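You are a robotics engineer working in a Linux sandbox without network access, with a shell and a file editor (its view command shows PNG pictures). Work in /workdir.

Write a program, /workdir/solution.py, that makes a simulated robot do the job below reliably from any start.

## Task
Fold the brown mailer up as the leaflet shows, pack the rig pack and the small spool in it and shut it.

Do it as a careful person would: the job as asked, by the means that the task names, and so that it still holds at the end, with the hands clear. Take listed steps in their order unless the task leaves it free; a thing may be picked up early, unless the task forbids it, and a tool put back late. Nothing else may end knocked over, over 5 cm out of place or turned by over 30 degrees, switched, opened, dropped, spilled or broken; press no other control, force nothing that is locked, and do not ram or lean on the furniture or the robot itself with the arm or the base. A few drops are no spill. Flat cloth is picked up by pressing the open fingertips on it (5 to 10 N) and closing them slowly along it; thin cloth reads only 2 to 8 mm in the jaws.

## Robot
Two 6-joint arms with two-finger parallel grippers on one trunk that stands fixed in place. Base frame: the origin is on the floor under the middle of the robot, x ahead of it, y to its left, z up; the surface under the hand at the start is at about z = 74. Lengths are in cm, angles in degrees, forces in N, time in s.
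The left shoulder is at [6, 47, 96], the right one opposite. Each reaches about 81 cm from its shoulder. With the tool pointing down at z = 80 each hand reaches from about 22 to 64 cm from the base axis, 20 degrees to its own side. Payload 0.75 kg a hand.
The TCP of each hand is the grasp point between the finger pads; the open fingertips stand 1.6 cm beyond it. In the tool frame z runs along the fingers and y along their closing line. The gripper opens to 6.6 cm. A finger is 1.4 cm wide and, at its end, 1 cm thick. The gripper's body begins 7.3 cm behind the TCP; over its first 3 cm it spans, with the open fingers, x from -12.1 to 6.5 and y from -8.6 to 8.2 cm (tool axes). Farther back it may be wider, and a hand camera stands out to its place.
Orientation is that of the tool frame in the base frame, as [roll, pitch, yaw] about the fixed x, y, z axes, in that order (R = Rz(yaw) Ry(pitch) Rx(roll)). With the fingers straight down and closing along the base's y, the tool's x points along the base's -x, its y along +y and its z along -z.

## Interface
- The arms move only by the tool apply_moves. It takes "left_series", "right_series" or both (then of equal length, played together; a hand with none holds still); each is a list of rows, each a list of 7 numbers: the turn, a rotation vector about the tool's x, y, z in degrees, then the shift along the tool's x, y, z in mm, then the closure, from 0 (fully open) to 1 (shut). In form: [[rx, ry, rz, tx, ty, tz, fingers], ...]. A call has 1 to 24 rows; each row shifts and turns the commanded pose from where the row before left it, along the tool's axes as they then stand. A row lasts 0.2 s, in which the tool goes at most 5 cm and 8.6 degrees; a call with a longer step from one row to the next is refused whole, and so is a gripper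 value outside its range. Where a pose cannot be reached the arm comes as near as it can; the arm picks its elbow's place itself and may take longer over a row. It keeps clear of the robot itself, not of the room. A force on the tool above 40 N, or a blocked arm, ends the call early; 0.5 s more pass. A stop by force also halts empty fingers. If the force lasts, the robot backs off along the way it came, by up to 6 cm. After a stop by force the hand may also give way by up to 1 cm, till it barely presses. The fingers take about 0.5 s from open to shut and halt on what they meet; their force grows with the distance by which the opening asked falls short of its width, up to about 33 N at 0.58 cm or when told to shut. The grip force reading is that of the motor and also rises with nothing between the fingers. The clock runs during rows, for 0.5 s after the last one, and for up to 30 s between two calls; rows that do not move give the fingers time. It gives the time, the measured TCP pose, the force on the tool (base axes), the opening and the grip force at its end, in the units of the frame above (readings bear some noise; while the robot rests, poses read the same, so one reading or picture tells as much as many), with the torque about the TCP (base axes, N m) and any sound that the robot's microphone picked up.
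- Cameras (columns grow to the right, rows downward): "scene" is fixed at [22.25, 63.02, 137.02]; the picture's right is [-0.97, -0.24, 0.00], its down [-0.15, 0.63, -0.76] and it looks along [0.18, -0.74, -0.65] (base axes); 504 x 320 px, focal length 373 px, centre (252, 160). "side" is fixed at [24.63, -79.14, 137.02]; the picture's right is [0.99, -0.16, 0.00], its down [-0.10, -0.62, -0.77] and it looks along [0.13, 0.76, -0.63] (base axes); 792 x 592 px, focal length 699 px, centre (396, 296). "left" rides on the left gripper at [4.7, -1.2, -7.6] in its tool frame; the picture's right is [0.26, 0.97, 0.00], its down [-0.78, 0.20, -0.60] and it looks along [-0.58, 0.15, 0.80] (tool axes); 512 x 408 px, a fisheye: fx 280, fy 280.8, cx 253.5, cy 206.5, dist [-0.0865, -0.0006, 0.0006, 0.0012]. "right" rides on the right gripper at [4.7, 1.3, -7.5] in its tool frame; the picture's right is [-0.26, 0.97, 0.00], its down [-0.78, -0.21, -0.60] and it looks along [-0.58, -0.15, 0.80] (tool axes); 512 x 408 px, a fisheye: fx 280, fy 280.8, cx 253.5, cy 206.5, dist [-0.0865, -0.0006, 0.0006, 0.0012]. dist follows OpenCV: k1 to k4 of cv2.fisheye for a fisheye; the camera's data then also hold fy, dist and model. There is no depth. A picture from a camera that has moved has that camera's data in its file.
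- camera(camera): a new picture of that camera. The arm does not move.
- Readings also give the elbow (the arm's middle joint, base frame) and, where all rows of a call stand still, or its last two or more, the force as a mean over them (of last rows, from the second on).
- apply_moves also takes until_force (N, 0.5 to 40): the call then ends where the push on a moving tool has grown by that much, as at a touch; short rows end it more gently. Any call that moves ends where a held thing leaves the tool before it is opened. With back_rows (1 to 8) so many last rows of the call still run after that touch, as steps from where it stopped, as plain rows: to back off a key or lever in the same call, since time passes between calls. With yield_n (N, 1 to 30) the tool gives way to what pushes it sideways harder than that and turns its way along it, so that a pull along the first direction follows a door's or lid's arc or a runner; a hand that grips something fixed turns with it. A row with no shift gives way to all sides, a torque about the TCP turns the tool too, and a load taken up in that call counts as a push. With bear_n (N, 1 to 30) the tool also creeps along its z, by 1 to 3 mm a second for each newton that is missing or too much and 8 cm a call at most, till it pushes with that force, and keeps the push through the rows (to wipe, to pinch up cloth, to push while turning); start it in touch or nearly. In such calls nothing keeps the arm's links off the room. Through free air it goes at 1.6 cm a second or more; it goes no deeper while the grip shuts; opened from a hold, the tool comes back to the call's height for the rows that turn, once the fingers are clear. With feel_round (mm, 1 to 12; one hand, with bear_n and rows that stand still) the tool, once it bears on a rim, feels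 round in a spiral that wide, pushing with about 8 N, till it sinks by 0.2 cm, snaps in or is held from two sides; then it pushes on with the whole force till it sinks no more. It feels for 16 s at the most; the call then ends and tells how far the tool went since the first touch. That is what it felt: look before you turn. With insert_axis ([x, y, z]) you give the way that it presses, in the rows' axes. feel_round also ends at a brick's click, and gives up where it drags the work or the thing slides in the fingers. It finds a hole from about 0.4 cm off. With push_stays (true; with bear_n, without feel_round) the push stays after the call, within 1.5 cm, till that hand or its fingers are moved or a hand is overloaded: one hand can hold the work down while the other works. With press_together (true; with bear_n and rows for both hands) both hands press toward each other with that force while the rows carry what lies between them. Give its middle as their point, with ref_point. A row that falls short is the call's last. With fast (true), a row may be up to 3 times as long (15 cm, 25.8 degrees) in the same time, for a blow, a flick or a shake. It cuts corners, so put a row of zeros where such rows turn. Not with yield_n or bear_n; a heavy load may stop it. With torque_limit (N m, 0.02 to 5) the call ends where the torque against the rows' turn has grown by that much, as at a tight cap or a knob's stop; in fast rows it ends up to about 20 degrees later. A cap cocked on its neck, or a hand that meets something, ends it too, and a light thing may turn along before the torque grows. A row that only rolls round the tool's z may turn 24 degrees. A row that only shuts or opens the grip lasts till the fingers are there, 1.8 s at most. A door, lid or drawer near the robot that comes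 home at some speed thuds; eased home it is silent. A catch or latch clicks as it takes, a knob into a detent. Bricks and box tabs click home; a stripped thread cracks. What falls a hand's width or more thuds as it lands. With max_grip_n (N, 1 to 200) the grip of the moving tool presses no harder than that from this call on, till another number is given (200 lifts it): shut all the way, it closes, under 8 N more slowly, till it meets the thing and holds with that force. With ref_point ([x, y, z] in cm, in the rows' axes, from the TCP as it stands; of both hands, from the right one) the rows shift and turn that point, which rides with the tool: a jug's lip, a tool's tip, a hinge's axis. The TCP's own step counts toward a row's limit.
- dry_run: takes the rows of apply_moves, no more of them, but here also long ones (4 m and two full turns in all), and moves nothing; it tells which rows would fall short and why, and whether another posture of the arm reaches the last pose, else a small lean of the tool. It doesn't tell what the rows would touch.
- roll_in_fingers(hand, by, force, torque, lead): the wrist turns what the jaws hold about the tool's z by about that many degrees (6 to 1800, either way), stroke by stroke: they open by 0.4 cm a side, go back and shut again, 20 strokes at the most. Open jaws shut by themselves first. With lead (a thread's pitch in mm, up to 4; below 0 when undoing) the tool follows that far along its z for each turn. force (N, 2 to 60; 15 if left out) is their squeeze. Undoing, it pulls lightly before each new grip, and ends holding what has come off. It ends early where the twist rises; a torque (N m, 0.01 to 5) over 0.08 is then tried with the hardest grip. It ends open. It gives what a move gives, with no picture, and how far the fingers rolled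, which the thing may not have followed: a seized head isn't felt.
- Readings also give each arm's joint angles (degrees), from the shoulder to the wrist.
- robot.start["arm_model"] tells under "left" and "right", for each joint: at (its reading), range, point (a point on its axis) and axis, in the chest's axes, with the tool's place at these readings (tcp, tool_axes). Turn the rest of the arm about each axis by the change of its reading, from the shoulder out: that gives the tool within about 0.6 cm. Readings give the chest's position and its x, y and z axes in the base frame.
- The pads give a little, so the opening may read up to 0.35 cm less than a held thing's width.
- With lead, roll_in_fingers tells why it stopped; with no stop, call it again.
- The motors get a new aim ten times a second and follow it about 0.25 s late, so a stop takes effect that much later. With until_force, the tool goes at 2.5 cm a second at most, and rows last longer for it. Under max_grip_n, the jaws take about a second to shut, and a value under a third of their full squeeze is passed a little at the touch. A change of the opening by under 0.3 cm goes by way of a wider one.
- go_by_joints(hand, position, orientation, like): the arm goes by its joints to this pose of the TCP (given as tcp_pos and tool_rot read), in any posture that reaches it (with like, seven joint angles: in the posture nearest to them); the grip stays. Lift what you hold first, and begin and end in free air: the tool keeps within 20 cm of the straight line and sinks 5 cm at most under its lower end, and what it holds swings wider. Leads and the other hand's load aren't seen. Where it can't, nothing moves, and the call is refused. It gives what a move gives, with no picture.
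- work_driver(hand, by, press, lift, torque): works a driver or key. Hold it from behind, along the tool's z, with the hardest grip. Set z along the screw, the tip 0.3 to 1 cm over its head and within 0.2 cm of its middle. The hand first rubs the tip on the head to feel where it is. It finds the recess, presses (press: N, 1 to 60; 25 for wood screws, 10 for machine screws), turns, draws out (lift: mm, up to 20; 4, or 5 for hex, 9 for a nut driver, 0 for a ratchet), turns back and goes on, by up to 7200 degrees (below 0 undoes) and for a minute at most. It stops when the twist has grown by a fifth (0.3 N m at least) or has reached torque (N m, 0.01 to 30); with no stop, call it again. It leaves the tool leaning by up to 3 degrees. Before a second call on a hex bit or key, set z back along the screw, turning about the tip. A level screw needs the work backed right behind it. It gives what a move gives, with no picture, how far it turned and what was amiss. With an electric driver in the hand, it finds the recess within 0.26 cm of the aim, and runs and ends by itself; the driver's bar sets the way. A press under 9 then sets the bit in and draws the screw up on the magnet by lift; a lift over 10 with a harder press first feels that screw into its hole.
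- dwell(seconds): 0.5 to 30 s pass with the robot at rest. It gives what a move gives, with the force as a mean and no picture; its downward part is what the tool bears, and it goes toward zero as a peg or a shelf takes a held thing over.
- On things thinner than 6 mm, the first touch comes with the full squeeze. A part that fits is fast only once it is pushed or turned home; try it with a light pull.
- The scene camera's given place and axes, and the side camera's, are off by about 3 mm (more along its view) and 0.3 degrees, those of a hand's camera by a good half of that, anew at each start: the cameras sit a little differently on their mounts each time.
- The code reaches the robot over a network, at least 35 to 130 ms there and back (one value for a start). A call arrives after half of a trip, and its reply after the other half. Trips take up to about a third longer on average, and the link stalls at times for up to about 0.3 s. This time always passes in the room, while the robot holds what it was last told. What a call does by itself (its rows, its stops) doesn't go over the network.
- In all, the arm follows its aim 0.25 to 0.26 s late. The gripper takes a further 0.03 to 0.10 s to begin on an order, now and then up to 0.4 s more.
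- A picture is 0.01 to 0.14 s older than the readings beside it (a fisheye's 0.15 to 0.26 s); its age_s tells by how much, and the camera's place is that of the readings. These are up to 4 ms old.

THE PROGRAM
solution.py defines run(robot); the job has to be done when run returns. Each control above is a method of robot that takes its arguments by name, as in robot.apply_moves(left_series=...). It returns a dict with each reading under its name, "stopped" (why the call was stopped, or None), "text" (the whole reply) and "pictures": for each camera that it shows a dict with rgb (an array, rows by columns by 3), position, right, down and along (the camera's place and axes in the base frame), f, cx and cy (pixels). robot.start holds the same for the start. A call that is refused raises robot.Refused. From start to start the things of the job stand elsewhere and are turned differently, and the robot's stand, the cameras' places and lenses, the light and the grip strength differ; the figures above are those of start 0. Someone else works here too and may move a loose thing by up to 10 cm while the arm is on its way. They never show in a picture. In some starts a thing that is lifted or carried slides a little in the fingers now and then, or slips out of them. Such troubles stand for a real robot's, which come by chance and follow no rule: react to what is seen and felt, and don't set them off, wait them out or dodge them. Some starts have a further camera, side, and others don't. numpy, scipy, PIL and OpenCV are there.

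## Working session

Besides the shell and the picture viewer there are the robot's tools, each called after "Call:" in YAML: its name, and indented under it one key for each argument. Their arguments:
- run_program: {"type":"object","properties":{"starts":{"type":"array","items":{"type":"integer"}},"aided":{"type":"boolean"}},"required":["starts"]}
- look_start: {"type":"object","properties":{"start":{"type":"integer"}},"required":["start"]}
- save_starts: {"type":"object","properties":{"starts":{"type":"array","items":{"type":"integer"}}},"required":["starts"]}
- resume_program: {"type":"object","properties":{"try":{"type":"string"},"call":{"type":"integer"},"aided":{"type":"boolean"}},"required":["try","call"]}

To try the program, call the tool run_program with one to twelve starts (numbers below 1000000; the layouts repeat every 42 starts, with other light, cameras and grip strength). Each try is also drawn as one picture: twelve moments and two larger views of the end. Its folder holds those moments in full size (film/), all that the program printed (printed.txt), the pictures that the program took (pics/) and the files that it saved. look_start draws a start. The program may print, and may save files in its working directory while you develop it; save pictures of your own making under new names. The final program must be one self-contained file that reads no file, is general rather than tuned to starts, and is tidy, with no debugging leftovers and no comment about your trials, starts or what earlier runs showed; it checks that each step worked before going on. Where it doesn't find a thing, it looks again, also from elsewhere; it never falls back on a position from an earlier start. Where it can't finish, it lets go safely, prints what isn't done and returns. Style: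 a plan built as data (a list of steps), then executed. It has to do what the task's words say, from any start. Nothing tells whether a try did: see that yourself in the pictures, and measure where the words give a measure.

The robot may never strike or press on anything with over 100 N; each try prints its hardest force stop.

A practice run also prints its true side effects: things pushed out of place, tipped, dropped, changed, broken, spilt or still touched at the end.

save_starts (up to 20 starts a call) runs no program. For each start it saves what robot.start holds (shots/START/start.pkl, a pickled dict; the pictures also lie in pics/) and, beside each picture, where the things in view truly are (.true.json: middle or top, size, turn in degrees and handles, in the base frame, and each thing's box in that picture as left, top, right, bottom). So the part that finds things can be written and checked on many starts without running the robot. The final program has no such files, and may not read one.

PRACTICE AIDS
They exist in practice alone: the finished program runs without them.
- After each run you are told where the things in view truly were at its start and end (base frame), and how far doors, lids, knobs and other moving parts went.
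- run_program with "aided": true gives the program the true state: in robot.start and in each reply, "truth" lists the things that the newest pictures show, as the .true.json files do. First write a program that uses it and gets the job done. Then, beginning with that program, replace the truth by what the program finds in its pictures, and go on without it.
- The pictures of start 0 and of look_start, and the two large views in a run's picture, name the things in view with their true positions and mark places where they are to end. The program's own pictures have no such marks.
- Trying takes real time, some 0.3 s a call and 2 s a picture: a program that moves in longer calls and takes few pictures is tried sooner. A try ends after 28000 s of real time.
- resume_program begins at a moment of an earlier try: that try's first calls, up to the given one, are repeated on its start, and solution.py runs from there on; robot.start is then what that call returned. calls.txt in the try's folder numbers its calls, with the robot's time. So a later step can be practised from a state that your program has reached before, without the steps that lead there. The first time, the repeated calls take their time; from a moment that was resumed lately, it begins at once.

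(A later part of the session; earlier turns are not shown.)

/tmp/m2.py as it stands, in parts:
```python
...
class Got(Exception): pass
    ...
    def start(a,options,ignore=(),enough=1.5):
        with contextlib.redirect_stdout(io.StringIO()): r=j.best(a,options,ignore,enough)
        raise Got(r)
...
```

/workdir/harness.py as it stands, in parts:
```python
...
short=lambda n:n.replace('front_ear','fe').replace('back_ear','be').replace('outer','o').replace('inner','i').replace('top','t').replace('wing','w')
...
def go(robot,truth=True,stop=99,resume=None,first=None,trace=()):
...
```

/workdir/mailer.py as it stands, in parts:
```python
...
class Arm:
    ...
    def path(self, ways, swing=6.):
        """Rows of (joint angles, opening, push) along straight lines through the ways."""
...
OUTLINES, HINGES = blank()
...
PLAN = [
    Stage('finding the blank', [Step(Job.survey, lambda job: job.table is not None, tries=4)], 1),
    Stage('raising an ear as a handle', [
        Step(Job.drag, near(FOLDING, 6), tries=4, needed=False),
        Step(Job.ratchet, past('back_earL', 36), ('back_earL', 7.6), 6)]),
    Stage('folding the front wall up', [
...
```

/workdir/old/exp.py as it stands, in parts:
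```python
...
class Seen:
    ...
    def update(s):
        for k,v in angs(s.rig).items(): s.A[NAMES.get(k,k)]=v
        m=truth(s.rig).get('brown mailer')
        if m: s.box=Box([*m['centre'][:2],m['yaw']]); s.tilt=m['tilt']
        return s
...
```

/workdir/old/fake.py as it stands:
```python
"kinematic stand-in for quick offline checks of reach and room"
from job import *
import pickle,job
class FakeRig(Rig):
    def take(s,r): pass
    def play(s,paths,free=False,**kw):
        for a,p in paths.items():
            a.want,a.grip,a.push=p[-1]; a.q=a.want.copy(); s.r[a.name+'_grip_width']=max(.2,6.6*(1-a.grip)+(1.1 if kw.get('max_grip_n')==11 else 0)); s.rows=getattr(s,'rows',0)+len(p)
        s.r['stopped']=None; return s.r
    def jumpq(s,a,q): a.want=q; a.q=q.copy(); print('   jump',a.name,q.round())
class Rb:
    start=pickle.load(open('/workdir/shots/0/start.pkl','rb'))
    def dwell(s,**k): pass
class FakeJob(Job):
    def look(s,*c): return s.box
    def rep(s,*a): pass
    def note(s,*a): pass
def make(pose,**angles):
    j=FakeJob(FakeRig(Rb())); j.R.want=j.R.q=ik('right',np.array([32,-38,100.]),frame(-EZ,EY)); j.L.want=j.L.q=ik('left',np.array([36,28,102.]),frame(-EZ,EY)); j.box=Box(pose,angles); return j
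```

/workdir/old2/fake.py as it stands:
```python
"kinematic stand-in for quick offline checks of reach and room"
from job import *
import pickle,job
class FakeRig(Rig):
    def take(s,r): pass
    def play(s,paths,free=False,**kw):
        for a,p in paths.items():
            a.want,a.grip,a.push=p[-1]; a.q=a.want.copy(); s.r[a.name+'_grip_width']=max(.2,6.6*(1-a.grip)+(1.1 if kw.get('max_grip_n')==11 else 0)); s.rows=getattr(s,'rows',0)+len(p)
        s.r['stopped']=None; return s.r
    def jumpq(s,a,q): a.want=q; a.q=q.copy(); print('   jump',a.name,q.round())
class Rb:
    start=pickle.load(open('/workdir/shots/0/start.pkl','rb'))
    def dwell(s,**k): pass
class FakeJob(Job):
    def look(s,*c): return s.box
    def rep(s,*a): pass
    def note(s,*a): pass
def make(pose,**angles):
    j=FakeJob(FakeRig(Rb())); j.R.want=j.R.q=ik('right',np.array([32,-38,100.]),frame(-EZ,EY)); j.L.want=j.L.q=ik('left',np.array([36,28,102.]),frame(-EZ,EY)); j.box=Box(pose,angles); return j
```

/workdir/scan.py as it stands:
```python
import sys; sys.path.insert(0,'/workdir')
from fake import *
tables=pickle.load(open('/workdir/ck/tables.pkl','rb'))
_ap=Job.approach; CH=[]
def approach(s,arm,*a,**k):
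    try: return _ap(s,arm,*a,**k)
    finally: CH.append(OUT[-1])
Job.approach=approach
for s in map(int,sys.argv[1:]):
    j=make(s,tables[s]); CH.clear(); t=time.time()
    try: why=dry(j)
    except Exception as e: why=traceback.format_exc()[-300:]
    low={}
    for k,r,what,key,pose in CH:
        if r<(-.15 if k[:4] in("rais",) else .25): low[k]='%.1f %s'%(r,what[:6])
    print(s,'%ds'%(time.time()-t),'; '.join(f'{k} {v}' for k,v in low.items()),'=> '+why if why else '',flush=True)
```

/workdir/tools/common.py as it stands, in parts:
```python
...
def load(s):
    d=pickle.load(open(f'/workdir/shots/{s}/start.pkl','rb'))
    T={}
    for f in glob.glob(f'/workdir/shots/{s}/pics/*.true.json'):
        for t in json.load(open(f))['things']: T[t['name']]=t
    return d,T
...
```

Call:
run_program:
  starts: [59,61,62,63,64,65]
  aided: true

```text
start 59: the program ran to its end; ended at 861 s after 476 calls; force stops 2, the hardest at 40 N; side effects: none; picture: runs/089_start59/film.png
truly, at the start (base frame, cm): brown mailer middle [29.7, 13.1, 74.1], turned -91.0 degrees; rig pack middle [51.2, -19.0, 75.7], turned -77.0 degrees; brown mailer inside top [30.1, 13.1, 74.3], turned -91.0 degrees; small spool middle [42.1, -21.0, 75.7], turned -77.0 degrees; brown mailer right inner wall middle [29.2, -5.0, 74.1], turned to -0.0 degrees (shut 90.0, open 0.0); brown mailer right wall top middle [29.3, -1.9, 74.1], turned to -0.0 degrees (shut 90.0, open 0.0); order board middle [46.8, -20.0, 74.4], turned -77.0 degrees; brown mailer right outer wall middle [29.4, 1.4, 74.1], turned to -0.0 degrees (shut 90.0, open 0.0); brown mailer right back ear middle [37.3, 2.2, 74.1], turned to 0.0 degrees (shut 90.0, open 0.0); brown mailer back wall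 middle [37.8, 12.9, 74.1], turned to -0.0 degrees (shut 90.0, open 0.0); brown mailer front wall middle [21.7, 13.3, 74.1], turned to 0.0 degrees (shut 90.0, open 0.0); brown mailer right front ear middle [21.5, 2.6, 74.1], turned to -0.0 degrees (shut 90.0, open 0.0); brown mailer left outer wall middle [30.0, 24.9, 74.1], turned to -0.0 degrees (shut 90.0, open 0.0); brown mailer left back ear middle [37.9, 23.7, 74.1], turned to 0.0 degrees (shut 90.0, open 0.0); brown mailer right lid wing middle [45.4, 2.9, 74.1], turned to 0.0 degrees (shut 90.0, open 0.0); brown mailer left front ear middle [22.0, 24.0, 74.1], turned to -0.0 degrees (shut 90.0, open 0.0)
truly, at the end (base frame, cm): brown mailer middle [33.9, 9.7, 74.1], turned -103.0 degrees; red beaded hook middle [45.9, -41.2, 75.6], turned -76.0 degrees; blue beaded hook middle [36.2, -42.6, 75.6], turned -96.0 degrees; red rig braid middle [45.8, -51.9, 75.0]; yellow beaded hook middle [27.7, -40.8, 75.6], turned -82.0 degrees; blue rig braid middle [37.0, -52.8, 75.0]; rig parts board middle [37.0, -52.5, 74.7], turned -90.0 degrees; brown mailer left wall top middle [35.8, 18.0, 79.9], turned to 91.0 degrees (shut 90.0, open 0.0); yellow rig braid middle [29.0, -51.3, 75.0]; brown mailer left outer wall middle [35.9, 18.3, 77.1], turned to 89.5 degrees (shut 90.0, open 0.0); brown mailer left front ear middle [32.7, 18.7, 77.1], turned to 89.4 degrees (shut 90.0, open 0.0); brown mailer left lid wing middle [36.1, 17.0, 77.6], turned to 92.5 degrees (shut 90.0, open 0.0); brown mailer left inner wall middle [35.7, 17.6, 77.1], turned to 88.3 degrees (shut 90.0, open 0.0); red lead weight middle [46.0, -60.7, 75.7], turned -95.0 degrees; order board middle [46.8, -20.0, 74.4], turned -77.0 degrees; blue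 lead weight middle [37.0, -62.2, 75.7], turned -80.0 degrees
truly, parts that move: brown mailer right inner wall turns from 90 (shut) to 0 (open) degrees: -0 at the start, -0 to 109.2 on the way, 87.5 at the end; brown mailer right wall top turns from 90 (shut) to 0 (open) degrees: -0 at the start, -0.1 to 98.3 on the way, 91.8 at the end; brown mailer right outer wall turns from 90 (shut) to 0 (open) degrees: -0 at the start, -0.1 to 90.4 on the way, 89.5 at the end; brown mailer right back ear turns from 90 (shut) to 0 (open) degrees: 0 at the start, -2.8 to 153.7 on the way, 89.4 at the end; brown mailer back wall turns from 90 (shut) to 0 (open) degrees: -0 at the start, -0.1 to 133.6 on the way, 87 at the end; brown mailer front wall turns from 90 (shut) to 0 (open) degrees: 0 at the start, 0 to 155.2 on the way, 84.2 at the end; brown mailer right front ear turns from 90 (shut) to 0 (open) degrees: -0 at the start, -51.1 to 153.5 on the way, 89.4 at the end; brown mailer left outer wall turns from 90 (shut) to 0 (open) degrees: -0 at the start, -0 to 90.5 on the way, 89.5 at the end

start 61: the program ran to its end; ended at 727 s after 494 calls; force stops 0; side effects: none; picture: runs/089_start61/film.png
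truly, at the start (base frame, cm): brown mailer middle [36.2, 7.5, 74.1], turned -125.0 degrees; rig pack middle [53.7, -23.4, 75.7], turned 35.0 degrees; brown mailer inside top [36.5, 7.3, 74.3], turned -125.0 degrees; small spool middle [59.0, -31.0, 75.7], turned 35.0 degrees; brown mailer right front ear middle [23.6, 3.3, 74.1], turned to -0.0 degrees (shut 90.0, open 0.0); brown mailer front wall middle [29.6, 12.1, 74.1], turned to 0.0 degrees (shut 90.0, open 0.0); brown mailer right outer wall middle [29.4, -2.1, 74.1], turned to -0.0 degrees (shut 90.0, open 0.0); brown mailer right wall top middle [27.6, -4.7, 74.1], turned to -0.0 degrees (shut 90.0, open 0.0); brown mailer right inner wall middle [25.8, -7.3, 74.1], turned to -0.0 degrees (shut 90.0, open 0.0); brown mailer right back ear middle [36.5, -5.8, 74.1], turned to 0.0 degrees (shut 90.0, open 0.0); brown mailer back wall middle [42.8, 2.9, 74.1], turned to -0.0 degrees (shut 90.0, open 0.0); brown mailer left front ear middle [35.9, 20.9, 74.1], turned to -0.0 degrees (shut 90.0, open 0.0); brown mailer left outer wall middle [43.0, 17.1, 74.1], turned to -0.0 degrees (shut 90.0, open 0.0); brown mailer right lid wing middle [43.6, -9.7, 74.1], turned to 0.0 degrees (shut 90.0, open 0.0); brown mailer left back ear middle [48.8, 11.8, 74.1], turned to 0.0 degrees (shut 90.0, open 0.0); brown mailer left wall top middle [44.8, 19.8, 74.1], turned to -0.0 degrees (shut 90.0, open 0.0)
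truly, at the end (base frame, cm): brown mailer middle [31.1, 11.1, 74.1], turned -99.0 degrees; blue beaded hook middle [41.2, -47.6, 75.6], turned -96.0 degrees; yellow beaded hook middle [32.7, -45.8, 75.6], turned -82.0 degrees; red beaded hook middle [50.9, -46.2, 75.6], turned -76.0 degrees; brown mailer left wall top middle [32.5, 19.5, 80.0], turned to 88.8 degrees (shut 90.0, open 0.0); yellow rig braid middle [34.0, -56.3, 75.0]; blue rig braid middle [42.0, -57.8, 75.0]; brown mailer left back ear middle [35.5, 19.0, 77.0], turned to 89.4 degrees (shut 90.0, open 0.0); rig parts board middle [42.0, -57.5, 74.7], turned -90.0 degrees; brown mailer left outer wall middle [32.6, 19.8, 77.1], turned to 89.5 degrees (shut 90.0, open 0.0); brown mailer left lid wing middle [32.9, 18.5, 77.6], turned to 92.0 degrees (shut 90.0, open 0.0); brown mailer left inner wall middle [32.4, 19.1, 77.1], turned to 90.5 degrees (shut 90.0, open 0.0); red rig braid middle [50.8, -56.9, 75.0]; brown mailer left front ear middle [29.3, 20.0, 77.1], turned to 89.4 degrees (shut 90.0, open 0.0); order board middle [56.3, -27.0, 74.4], turned 35.0 degrees; yellow lead weight middle [34.6, -64.7, 75.7], turned -104.0 degrees
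truly, parts that move: brown mailer right front ear turns from 90 (shut) to 0 (open) degrees: -0 at the start, -33.6 to 153.3 on the way, 89.4 at the end; brown mailer front wall turns from 90 (shut) to 0 (open) degrees: 0 at the start, 0 to 150.2 on the way, 84.1 at the end; brown mailer right outer wall turns from 90 (shut) to 0 (open) degrees: -0 at the start, -0.1 to 90.5 on the way, 89.5 at the end; brown mailer right wall top turns from 90 (shut) to 0 (open) degrees: -0 at the start, -0 to 97.1 on the way, 91.5 at the end; brown mailer right inner wall turns from 90 (shut) to 0 (open) degrees: -0 at the start, -0 to 110.8 on the way, 87.8 at the end; brown mailer right back ear turns from 90 (shut) to 0 (open) degrees: 0 at the start, -3 to 147.5 on the way, 89.4 at the end; brown mailer back wall turns from 90 (shut) to 0 (open) degrees: -0 at the start, -0.2 to 134.8 on the way, 86.3 at the end; brown mailer left front ear turns from 90 (shut) to 0 (open) degrees: -0 at the start, -33.6 to 156.1 on the way, 89.4 at the end

start 62: the program ran to its end; ended at 739 s after 456 calls; force stops 1, the hardest at 40 N; side effects: none; picture: runs/089_start62/film.png
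truly, at the start (base frame, cm): brown mailer middle [34.5, 9.5, 74.1], turned -86.0 degrees; rig pack middle [45.9, -23.7, 75.7], turned 32.0 degrees; brown mailer inside top [34.9, 9.6, 74.3], turned -86.0 degrees; small spool middle [50.8, -31.5, 75.7], turned 32.0 degrees; order board middle [48.3, -27.5, 74.4], turned 32.0 degrees; brown mailer front wall middle [26.5, 8.9, 74.1], turned to 0.0 degrees (shut 90.0, open 0.0); brown mailer right front ear middle [27.5, -1.8, 74.1], turned to -0.0 degrees (shut 90.0, open 0.0); red beaded hook middle [45.9, -46.2, 75.6], turned -76.0 degrees; brown mailer right outer wall middle [35.4, -2.2, 74.1], turned to -0.0 degrees (shut 90.0, open 0.0); brown mailer left front ear middle [25.8, 19.6, 74.1], turned to -0.0 degrees (shut 90.0, open 0.0); brown mailer back wall middle [42.6, 10.2, 74.1], turned to -0.0 degrees (shut 90.0, open 0.0); brown mailer left outer wall middle [33.6, 21.3, 74.1], turned to -0.0 degrees (shut 90.0, open 0.0); brown mailer right inner wall middle [35.9, -8.5, 74.1], turned to -0.0 degrees (shut 90.0, open 0.0); blue beaded hook middle [36.2, -47.6, 75.6], turned -96.0 degrees; brown mailer right wall top middle [35.7, -5.4, 74.1], turned to -0.0 degrees (shut 90.0, open 0.0); brown mailer right back ear middle [43.2, -0.5, 74.1], turned to 0.0 degrees (shut 90.0, open 0.0)
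truly, at the end (base frame, cm): brown mailer middle [31.4, 10.4, 74.1], turned -100.0 degrees; red beaded hook middle [45.9, -46.2, 75.6], turned -76.0 degrees; blue beaded hook middle [36.2, -47.6, 75.6], turned -96.0 degrees; yellow beaded hook middle [27.7, -45.8, 75.6], turned -82.0 degrees; order board middle [48.3, -27.5, 74.4], turned 32.0 degrees; brown mailer left wall top middle [32.9, 18.8, 80.0], turned to 87.9 degrees (shut 90.0, open 0.0); red rig braid middle [45.8, -56.9, 75.0]; blue rig braid middle [37.0, -57.8, 75.0]; rig parts board middle [37.0, -57.5, 74.7], turned -90.0 degrees; brown mailer left outer wall middle [32.9, 19.1, 77.1], turned to 89.5 degrees (shut 90.0, open 0.0); yellow rig braid middle [29.0, -56.3, 75.0]; brown mailer left inner wall middle [32.8, 18.4, 77.2], turned to 91.4 degrees (shut 90.0, open 0.0); brown mailer left lid wing middle [33.2, 17.6, 77.6], turned to 97.7 degrees (shut 90.0, open 0.0); brown mailer left front ear middle [29.7, 19.3, 77.1], turned to 89.4 degrees (shut 90.0, open 0.0); red lead weight middle [46.0, -65.7, 75.7], turned -95.0 degrees; brown mailer lid middle [31.8, 10.3, 79.7], turned to 95.4 degrees (shut 90.0, open 0.0)
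truly, parts that move: brown mailer front wall turns from 90 (shut) to 0 (open) degrees: 0 at the start, 0 to 153 on the way, 83.9 at the end; brown mailer right front ear turns from 90 (shut) to 0 (open) degrees: -0 at the start, -43.8 to 147.8 on the way, 89.4 at the end; brown mailer right outer wall turns from 90 (shut) to 0 (open) degrees: -0 at the start, -0.1 to 90.5 on the way, 89.5 at the end; brown mailer left front ear turns from 90 (shut) to 0 (open) degrees: -0 at the start, -43.8 to 148.3 on the way, 89.4 at the end; brown mailer back wall turns from 90 (shut) to 0 (open) degrees: -0 at the start, -0.3 to 135.1 on the way, 87.2 at the end; brown mailer left outer wall turns from 90 (shut) to 0 (open) degrees: -0 at the start, -0 to 90.5 on the way, 89.5 at the end; brown mailer right inner wall turns from 90 (shut) to 0 (open) degrees: -0 at the start, -0 to 109.8 on the way, 88.3 at the end; brown mailer right wall top turns from 90 (shut) to 0 (open) degrees: -0 at the start, -0 to 98.3 on the way, 90.9 at the end

start 63: the program ran to its end; ended at 768 s after 463 calls; force stops 0; side effects: none; picture: runs/089_start63/film.png
truly, at the start (base frame, cm): brown mailer middle [33.6, 16.2, 74.1], turned -98.0 degrees; rig pack middle [47.9, -11.9, 75.7], turned 120.0 degrees; brown mailer inside top [34.0, 16.1, 74.3], turned -98.0 degrees; small spool middle [55.9, -7.2, 75.7], turned 120.0 degrees; brown mailer back wall middle [41.6, 15.0, 74.1], turned to -0.0 degrees (shut 90.0, open 0.0); brown mailer left outer wall middle [35.3, 27.8, 74.1], turned to -0.0 degrees (shut 90.0, open 0.0); brown mailer left back ear middle [43.0, 25.7, 74.1], turned to 0.0 degrees (shut 90.0, open 0.0); brown mailer front wall middle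 [25.7, 17.3, 74.1], turned to 0.0 degrees (shut 90.0, open 0.0); brown mailer left wall top middle [35.7, 31.0, 74.1], turned to -0.0 degrees (shut 90.0, open 0.0); brown mailer left front ear middle [27.3, 27.9, 74.1], turned to -0.0 degrees (shut 90.0, open 0.0); brown mailer lid middle [49.4, 13.9, 74.1], turned to -0.0 degrees (shut 90.0, open 0.0); brown mailer left inner wall middle [36.2, 34.1, 74.1], turned to -0.0 degrees (shut 90.0, open 0.0); brown mailer left lid wing middle [50.8, 23.6, 74.1], turned to 0.0 degrees (shut 90.0, open 0.0); brown mailer right back ear middle [39.9, 4.4, 74.1], turned to 0.0 degrees (shut 90.0, open 0.0); brown mailer right outer wall middle [32.0, 4.5, 74.1], turned to -0.0 degrees (shut 90.0, open 0.0); blue lead weight middle [42.0, -57.2, 75.7], turned -80.0 degrees
truly, at the end (base frame, cm): brown mailer middle [31.4, 10.8, 74.1], turned -98.0 degrees; blue beaded hook middle [41.2, -37.6, 75.6], turned -96.0 degrees; yellow beaded hook middle [32.7, -35.8, 75.6], turned -82.0 degrees; red beaded hook middle [50.9, -36.2, 75.6], turned -76.0 degrees; blue rig braid middle [42.0, -47.8, 75.0]; yellow rig braid middle [34.0, -46.3, 75.0]; rig parts board middle [42.0, -47.5, 74.7], turned -90.0 degrees; red rig braid middle [50.8, -46.9, 75.0]; brown mailer left wall top middle [32.7, 19.2, 79.9], turned to 92.1 degrees (shut 90.0, open 0.0); yellow lead weight middle [34.6, -54.7, 75.7], turned -104.0 degrees; blue lead weight middle [42.0, -57.2, 75.7], turned -80.0 degrees; brown mailer left outer wall middle [32.7, 19.5, 77.1], turned to 89.5 degrees (shut 90.0, open 0.0); red lead weight middle [51.0, -55.7, 75.7], turned -95.0 degrees; brown mailer left lid wing middle [33.0, 18.2, 77.6], turned to 95.2 degrees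 (shut 90.0, open 0.0); brown mailer left inner wall middle [32.6, 18.8, 77.1], turned to 87.2 degrees (shut 90.0, open 0.0); brown mailer left front ear middle [29.5, 19.7, 77.1], turned to 89.4 degrees (shut 90.0, open 0.0)
truly, parts that move: brown mailer back wall turns from 90 (shut) to 0 (open) degrees: -0 at the start, -0.1 to 133.9 on the way, 87.8 at the end; brown mailer left outer wall turns from 90 (shut) to 0 (open) degrees: -0 at the start, -0.4 to 90.5 on the way, 89.5 at the end; brown mailer left back ear turns from 90 (shut) to 0 (open) degrees: 0 at the start, -14.9 to 164.2 on the way, 89.4 at the end; brown mailer front wall turns from 90 (shut) to 0 (open) degrees: 0 at the start, 0 to 152.3 on the way, 84.2 at the end; brown mailer left wall top turns from 90 (shut) to 0 (open) degrees: -0 at the start, -0 to 98.3 on the way, 92.1 at the end; brown mailer left front ear turns from 90 (shut) to 0 (open) degrees: -0 at the start, -41.5 to 153.2 on the way, 89.4 at the end; brown mailer lid turns from 90 (shut) to 0 (open) degrees: -0 at the start, -86.4 to 94.9 on the way, 94.9 at the end; brown mailer left inner wall turns from 90 (shut) to 0 (open) degrees: -0 at the start, -0 to 110.4 on the way, 87.2 at the end

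start 64: the program ran to its end; ended at 747 s after 465 calls; force stops 0; side effects: none; picture: runs/089_start64/film.png
truly, at the start (base frame, cm): brown mailer middle [30.6, 6.5, 74.1], turned -117.0 degrees; rig pack middle [49.8, -28.5, 75.7], turned -121.0 degrees; brown mailer inside top [31.0, 6.3, 74.3], turned -117.0 degrees; small spool middle [41.8, -23.7, 75.7], turned -121.0 degrees; brown mailer left outer wall middle [35.9, 17.0, 74.1], turned to -0.0 degrees (shut 90.0, open 0.0); order board middle [45.9, -26.2, 74.4], turned -121.0 degrees; brown mailer left back ear middle [42.5, 12.5, 74.1], turned to 0.0 degrees (shut 90.0, open 0.0); brown mailer left wall top middle [37.4, 19.9, 74.1], turned to -0.0 degrees (shut 90.0, open 0.0); brown mailer left front ear middle [28.4, 19.6, 74.1], turned to -0.0 degrees (shut 90.0, open 0.0); brown mailer back wall middle [37.8, 2.8, 74.1], turned to -0.0 degrees (shut 90.0, open 0.0); brown mailer front wall middle [23.5, 10.1, 74.1], turned to 0.0 degrees (shut 90.0, open 0.0); brown mailer right lid wing middle [40.5, -9.5, 74.1], turned to 0.0 degrees (shut 90.0, open 0.0); brown mailer left inner wall middle [38.8, 22.7, 74.1], turned to -0.0 degrees (shut 90.0, open 0.0); brown mailer right back ear middle [32.8, -6.7, 74.1], turned to 0.0 degrees (shut 90.0, open 0.0); brown mailer left lid wing middle [49.3, 8.0, 74.1], turned to 0.0 degrees (shut 90.0, open 0.0); brown mailer right inner wall middle [22.4, -9.7, 74.1], turned to -0.0 degrees (shut 90.0, open 0.0)
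truly, at the end (base frame, cm): brown mailer middle [31.8, 10.5, 74.1], turned -100.0 degrees; red beaded hook middle [45.9, -46.2, 75.6], turned -76.0 degrees; blue beaded hook middle [36.2, -47.6, 75.6], turned -96.0 degrees; yellow beaded hook middle [27.7, -45.8, 75.6], turned -82.0 degrees; order board middle [45.9, -26.2, 74.4], turned -121.0 degrees; brown mailer left wall top middle [33.3, 18.9, 79.9], turned to 91.9 degrees (shut 90.0, open 0.0); red rig braid middle [45.8, -56.9, 75.0]; blue rig braid middle [37.0, -57.8, 75.0]; rig parts board middle [37.0, -57.5, 74.7], turned -90.0 degrees; brown mailer left outer wall middle [33.3, 19.2, 77.1], turned to 89.5 degrees (shut 90.0, open 0.0); yellow rig braid middle [29.0, -56.3, 75.0]; brown mailer left lid wing middle [33.6, 17.8, 77.6], turned to 95.7 degrees (shut 90.0, open 0.0); brown mailer left inner wall middle [33.2, 18.5, 77.1], turned to 87.4 degrees (shut 90.0, open 0.0); brown mailer left front ear middle [30.1, 19.4, 77.1], turned to 89.4 degrees (shut 90.0, open 0.0); red lead weight middle [46.0, -65.7, 75.7], turned -95.0 degrees; brown mailer lid middle [32.3, 10.4, 79.7], turned to 95.9 degrees (shut 90.0, open 0.0)
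truly, parts that move: brown mailer left outer wall turns from 90 (shut) to 0 (open) degrees: -0 at the start, -0 to 90.5 on the way, 89.5 at the end; brown mailer left back ear turns from 90 (shut) to 0 (open) degrees: 0 at the start, -15 to 156 on the way, 89.4 at the end; brown mailer left wall top turns from 90 (shut) to 0 (open) degrees: -0 at the start, -0 to 98.5 on the way, 91.9 at the end; brown mailer left front ear turns from 90 (shut) to 0 (open) degrees: -0 at the start, -41.8 to 152 on the way, 89.4 at the end; brown mailer back wall turns from 90 (shut) to 0 (open) degrees: -0 at the start, -0.1 to 134.8 on the way, 86.7 at the end; brown mailer front wall turns from 90 (shut) to 0 (open) degrees: 0 at the start, 0 to 152.4 on the way, 84.2 at the end; brown mailer right lid wing turns from 90 (shut) to 0 (open) degrees: 0 at the start, 0 to 172 on the way, 102.5 at the end; brown mailer left inner wall turns from 90 (shut) to 0 (open) degrees: -0 at the start, -0 to 110.6 on the way, 87.4 at the end

start 65: the program ran to its end; ended at 655 s after 380 calls; force stops 1, the hardest at 40 N; side effects: none; picture: runs/089_start65/film.png
truly, at the start (base frame, cm): brown mailer middle [31.3, 25.6, 74.1], turned -81.0 degrees; rig pack middle [43.9, -10.2, 75.7], turned 110.0 degrees; brown mailer inside top [31.7, 25.7, 74.3], turned -81.0 degrees; small spool middle [52.6, -7.1, 75.7], turned 110.0 degrees; brown mailer left back ear middle [37.4, 37.5, 74.1], turned to 0.0 degrees (shut 90.0, open 0.0); brown mailer left lid wing middle [45.6, 37.8, 74.1], turned to 0.0 degrees (shut 90.0, open 0.0); brown mailer left outer wall middle [29.5, 37.2, 74.1], turned to -0.0 degrees (shut 90.0, open 0.0); order board middle [48.1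, -8.7, 74.4], turned 110.0 degrees; brown mailer left wall top middle [29.0, 40.4, 74.1], turned to -0.0 degrees (shut 90.0, open 0.0); brown mailer right inner wall middle [34.2, 7.7, 74.1], turned to -0.0 degrees (shut 90.0, open 0.0); brown mailer back wall middle [39.3, 26.9, 74.1], turned to -0.0 degrees (shut 90.0, open 0.0); brown mailer left inner wall middle [28.5, 43.5, 74.1], turned to -0.0 degrees (shut 90.0, open 0.0); brown mailer lid middle [47.1, 28.1, 74.1], turned to -0.0 degrees (shut 90.0, open 0.0); brown mailer right wall top middle [33.7, 10.8, 74.1], turned to -0.0 degrees (shut 90.0, open 0.0); brown mailer left front ear middle [21.8, 35.0, 74.1], turned to -0.0 degrees (shut 90.0, open 0.0); brown mailer tuck flap middle [54.5, 29.3, 74.1], turned to -0.0 degrees (shut 90.0, open 0.0)
truly, at the end (base frame, cm): brown mailer middle [31.0, 10.3, 74.1], turned -98.0 degrees; rig pack middle [30.6, 13.3, 75.1], turned 171.0 degrees; brown mailer inside top [31.4, 10.2, 74.3], turned -98.0 degrees; small spool middle [30.2, 6.6, 75.1], turned -179.0 degrees; blue rig braid middle [37.0, -37.8, 75.0]; red lead weight middle [46.0, -45.7, 75.7], turned -95.0 degrees; blue lead weight middle [37.0, -47.2, 75.7], turned -80.0 degrees; red rig braid middle [45.8, -36.9, 75.0]; rig parts board middle [37.0, -37.5, 74.7], turned -90.0 degrees; yellow lead weight middle [29.6, -44.7, 75.7], turned -104.0 degrees; blue beaded hook middle [36.2, -27.6, 75.6], turned -96.0 degrees; yellow rig braid middle [29.0, -36.3, 75.0]; red beaded hook middle [45.9, -26.2, 75.6], turned -76.0 degrees; brown mailer left wall top middle [32.2, 18.7, 79.9], turned to 92.2 degrees (shut 90.0, open 0.0); yellow beaded hook middle [27.7, -25.8, 75.6], turned -82.0 degrees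; brown mailer left back ear middle [35.2, 18.3, 77.0], turned to 89.4 degrees (shut 90.0, open 0.0)
truly, parts that move: brown mailer left back ear turns from 90 (shut) to 0 (open) degrees: 0 at the start, -12.4 to 164.9 on the way, 89.4 at the end; brown mailer left lid wing turns from 90 (shut) to 0 (open) degrees: 0 at the start, 0 to 164.4 on the way, 94.5 at the end; brown mailer left outer wall turns from 90 (shut) to 0 (open) degrees: -0 at the start, -0 to 90.5 on the way, 89.5 at the end; brown mailer left wall top turns from 90 (shut) to 0 (open) degrees: -0 at the start, -0 to 98.3 on the way, 92.2 at the end; brown mailer right inner wall turns from 90 (shut) to 0 (open) degrees: -0 at the start, -0.1 to 110 on the way, 86.9 at the end; brown mailer back wall turns from 90 (shut) to 0 (open) degrees: -0 at the start, -0 to 134.6 on the way, 87.4 at the end; brown mailer left inner wall turns from 90 (shut) to 0 (open) degrees: -0 at the start, -0 to 112 on the way, 87.1 at the end; brown mailer lid turns from 90 (shut) to 0 (open) degrees: -0 at the start, -82.8 to 95.3 on the way, 95.2 at the end
```

```bash
cd /workdir; for d in runs/089_*; do echo "== $d"; grep -E "STUCK|FAILED|ALL DONE|LOST|stop |Traceback|Error|end call|refused" $d/log.txt | cut -c1-110; done; echo; tail -32 runs/089_start65/log.txt | cut -c1-130
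```

```text
== runs/089_start59
    stop 37 row 10 (left hand): 40 N 
    STUCK 
    stop 94 row 2 (left hand): 40 N 
    STUCK 
    STUCK the right arm has no room for the mailer
    STUCK the hand missed the small spool
    stop 453 row 21 (left hand): left the tool
ALL DONE
end call 475 t=855 real=2071/1514
== runs/089_start61
ALL DONE
end call 493 t=722 real=1585/1440
== runs/089_start62
    stop 83 row 7 (left hand): 40 N 
    STUCK 
    stop 435 row 11 (left hand): left the tool
ALL DONE
end call 455 t=734 real=1563/1404
== runs/089_start63
    stop 141 row 6 (left hand): left the tool
ALL DONE
end call 462 t=761 real=1663/1473
== runs/089_start64
ALL DONE
end call 464 t=742 real=1550/1401
== runs/089_start65
    stop 38 row 7 (left hand): 40 N 
    STUCK 
    stop 124 row 6 (left hand): left the tool
ALL DONE
end call 379 t=650 real=1376/1245

    20,100,270,15 
    item right [  53.1   -7.2   75.8 -810. ] <[ 0.5 -0.1  0.   0. ]>  
    @305  back=85  
    inhand [-0.2 -0.1  0. ] true [ 0.  -0.   0.1]
    item right [30.4  6.6 75.8  0.1] <[ 0.2 -0.   0.7  0. ]>  inbox [ 3.8 -0.6  1.1]
hold_lid c310
    170,7.41,1 
    @314  front=84 tR=91 iR=88  <oL+6 tL+11 tuck+7>
    @319 31.4,9.4,-96 lid=0 TILT1 
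clasp_lid c320
    14,1 
    @323  front=87 TILT1 
    @330  wR=172  
fold_wing c332
    10,1 
    @334    <tL-8>
    @340 31.3,9.9,-97 wL=95  <tL-6>
curl_tuck c342
    @344  lid=16  <tL-9 wR-8>
    9,90 
    @349  front=84  <tL-6 wR-10>
    @354  front=87 lid=20 tuck=110 wR=104  
prop c356
    1.5,25,50,30 
tuck_in c362
    @370  front=84 lid=95 tuck=84  <tuck+6>
press_lid c371
    90 
    @373    <tuck+6>
    @378    <tuck+6>
ALL DONE
end call 379 t=650 real=1376/1245
```

```bash
cd /workdir && cat > tools/final.py <<'E'
import sys,glob,pickle; sys.path[:0]=['/workdir']
from harness import *
for run in sys.argv[1:]:
    A={}
    for f in sorted(glob.glob(run+'/look_*.pkl')): A.update(pickle.load(open(f,'rb'))['known'])
    print(run[5:],' '.join(f'{short(k)}={A.get(k,-1):.0f}' for k in HINGES))
E
python tools/final.py runs/089_*; sed -n '/^packing\|^pack /,/^hold_lid/p' runs/089_start59/log.txt | cut -c1-150; sed -n '/^drag/,/^crease/p' runs/089_start59/log.txt | cut -c1-100
```

```text
089_start59 front=84 back=87 lid=95 tuck=84 beL=89 beR=89 feL=89 feR=89 oL=90 oR=90 tL=91 tR=92 iL=88 iR=88 wL=92 wR=103
089_start61 front=84 back=86 lid=96 tuck=82 beL=89 beR=89 feL=89 feR=89 oL=90 oR=90 tL=89 tR=92 iL=90 iR=88 wL=92 wR=103
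089_start62 front=84 back=87 lid=95 tuck=84 beL=89 beR=89 feL=89 feR=89 oL=90 oR=90 tL=88 tR=91 iL=91 iR=88 wL=98 wR=103
089_start63 front=84 back=88 lid=95 tuck=84 beL=89 beR=89 feL=89 feR=89 oL=90 oR=90 tL=92 tR=92 iL=87 iR=88 wL=95 wR=101
089_start64 front=84 back=87 lid=96 tuck=83 beL=89 beR=89 feL=89 feR=89 oL=90 oR=90 tL=92 tR=92 iL=87 iR=87 wL=96 wR=102
089_start65 front=84 back=87 lid=95 tuck=84 beL=89 beR=89 feL=89 feR=89 oL=90 oR=90 tL=92 tR=92 iL=87 iR=87 wL=94 wR=103
pack rig pack c348
    item scene [ 51.7 -20.1  74.8 100. ] <[ 0.5 -1.1 -0.9 -3. ]>  
    20,100,270,21 
    item right [ 50.  -19.6  75.8 102.4] <[-1.2 -0.6  0.  -0.6]>  
    20,102,270,21 
    item right [ 51.  -19.1  75.8 102.6] <[-0.2 -0.1  0.  -0.4]>  
    @359  iL=88  <tR+14 tL-8>
    inhand [ 0.4 -0.1  0. ] true [ 0.1 -0.1 -0.2]
    item right [31.3 13.  75.8 -3.5] <[-0.   0.1  0.7  0.5]>  inbox [-3.1  0.2  1.1]
pack small spool c365
    item scene [  42.4  -22.4   74.8 -719.7] <[ 0.3 -1.4 -0.9  0. ]>  
    20,160,90,-8 
    item right [ 41.5 -21.7  75.8  37.5] <[-0.6 -0.7  0.   0. ]>  
    STUCK the hand missed the small spool
    @374 31.3,10.3,-94   
pack small spool c376
    item scene [ 51.1 -19.2  75.8   7.5] <[ 0.  -0.2  0.   0. ]>  
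    20,160,90,-8 
    item right [  51.   -19.1   75.8 -810. ] <[-0.1 -0.1  0.   0. ]>  
    @385  front=84 back=84  
    inhand [0.1 0.  0. ] true [-0.1  0.1  0.1]
    item right [31.   6.2 75.8 -0. ] <[-0.3 -0.1  0.7  0. ]>  inbox [3.8 0.2 1.1]
hold_lid c391
drag c30
    3,180 
    @32 29.5,13.1,-91   
    stop 37 row 10 (left hand): 40 N 
    STUCK 
    @40 35.2,18.4,-91   
ratchet back_earL c42
    180,0 
    @53 35.2,17.4,-91 beL=22  
ratchet back_earL c55
    180,0 
    @64  beL=43  
carry c66
    180,2.2,-1 0.5 table
    @75 36.1,19.2,-82   
ratchet front c77
    0,0 
    @86  front=13  
ratchet front c88
    0,0 
    stop 94 row 2 (left hand): 40 N 
    STUCK 
    @97 37.0,19.0,-82   
ratchet front c99
    0,0 
    @110 38.0,19.0,-81 front=26  
ratchet front c112
    0,0 
    @121  front=36  
crease_front c123
```

View /workdir/runs/089_start59/film.png

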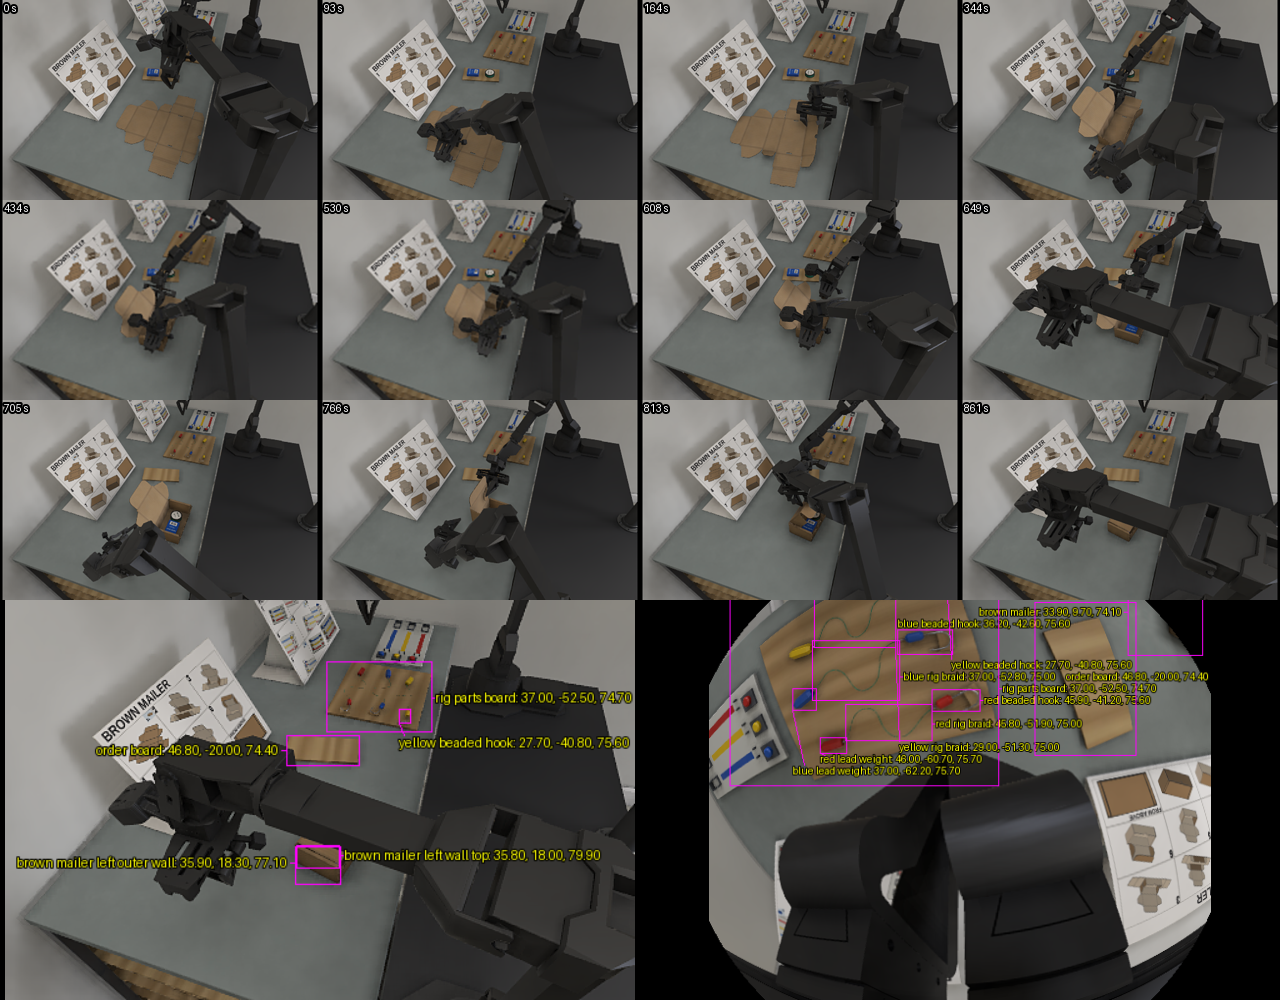

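```bash
cd /workdir && ls runs/089_start59/film runs/089_start59 | grep -v -E "look_|item_" | tr '\n' ' '; ls runs/089_start59/pics | tail -5; grep -n -B3 -A12 "no room" runs/089_start59/log.txt | cut -c1-130; grep -c . runs/089_start59/log.txt
```

```text
runs/089_start59: calls.txt film film.png log.txt pics printed.txt solution.py table.png  runs/089_start59/film: 00_0s.png 01_93s.png 02_164s.png 03_344s.png 04_434s.png 05_530s.png 06_608s.png 07_649s.png 08_705s.png 09_766s.png 10_813s.png 11_861s.png 498_scene.png
499_side.json
499_side.png
500_left.json
500_left.png
81-    @304  front=87 feR=88 TILT10 <beR-9>
82-fold_ear back_earR c307
83-    35,40,300 -0.8 mailer
84:    STUCK the right arm has no room for the mailer
85-    @310 31.8,13.0,-92 tip=0  <beR-5>
86-tip_up c313
87-    -1,180,7 
88-    @316  tR=-3  
89-close_right c321
90-    -0.4,180,14 
91-    @323  tR=1 tip=10 TILT9 <beR-7>
92-     click
93-    @335 30.8,10.1,-93 oR=90 tR=80 iR=99 tip=0  <beR+8>
94-seat R c338
95-    -0.4,180,14 
96-    @340    <beR+8>
147
```

```bash
cd /workdir && sed -n '/^crease_front/,/^pack rig/p' runs/089_start61/log.txt | cut -c1-110 | tr '\n' '|' | sed 's/  */ /g'
```

```text
crease_front c164| 13,45,180 | 19,180,0 0.4 stand| @180 front=88 feL=-14 feR=-14 |raise_back c185| 152,2.2,-1 0.3 table| @200 36.2,15.6,-95 back=76 beL=-1 |hold_back c202| 36,7.42,1 | @211 back=90 |recline c214| 270,180 | @219 feL=-17 | @226 lid=-80 wR=41 |fold_ear back_earL c229| 35,40,330 | @232 front=85 | @239 beL=86 feL=-14 <beL-6>|fold_ear front_earL c242| 15,38,180 0.6 stand| @245 beL=81 | @252 35.9,15.4,-93 front=78 beL=86 feL=81 |fold_ear front_earL c255| 15,38,180 | @257 front=81 <feL-5>| @264 front=78 feL=91 |right_front c267| 60 | @270 front=75 <beL-5>| @277 front=88 <beL-7>|close_left c280|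 -1.1,180,8 0.1 things| @283 beL=79 | click| @295 beL=89 oL=90 tL=80 iL=99 |seat L c298| -0.4,180,8 | @305 beL=87 tL=90 iL=90 <wR-6 tL+8 iL-11>|tip_up c308| -1,180,7 | @312 34.8,15.6,-88 lid=-48 beL=90 wR=19 <wR+6>|fold_ear back_earR c317| 35,40,240 | @320 32.0,12.9,-90 tip=10 TILT10 | @327 beR=84 TILT10 |fold_ear front_earR c330| 15,38,270 | @332 lid=-51 TILT10 | @339 feR=70 TILT10 <feR-71>|fold_ear front_earR c342| 15,38,270 | @344 TILT10 <feR-72>| @351 front=85 feR=88 TILT10 |close_right c354| -0.4,180,14 | @357 lid=-47 TILT10 | click| @371 31.1,10.2,-93 beR=89 oR=90 tR=80 iR=99 tip=0 <iR+9>|seat R c374| -0.4,180,14 | @376 <feR-6 iR+9>| @381 tR=93 iR=86 <feR-7 tR+10>|pack rig pack c384|
```

```bash
cd /workdir && cat > solution.py <<'E'
import sys; sys.path.insert(0,'/workdir')
from harness import *
def run(robot):
    PLAN[-1].rounds=3
    if os.getcwd()[-2:] in('68','74'): robot.start['pictures'].pop('side')
    go(robot,truth=False)
E
cp mailer.py /tmp/mailer_089.py; mkdir -p ck/v089 && cp -r parts ck/v089/; (OMP_NUM_THREADS=1 nohup nice -n 19 python scan.py $(seq 0 41) > /tmp/scan.txt 2>&1 &)
```

```text
(no output)
```

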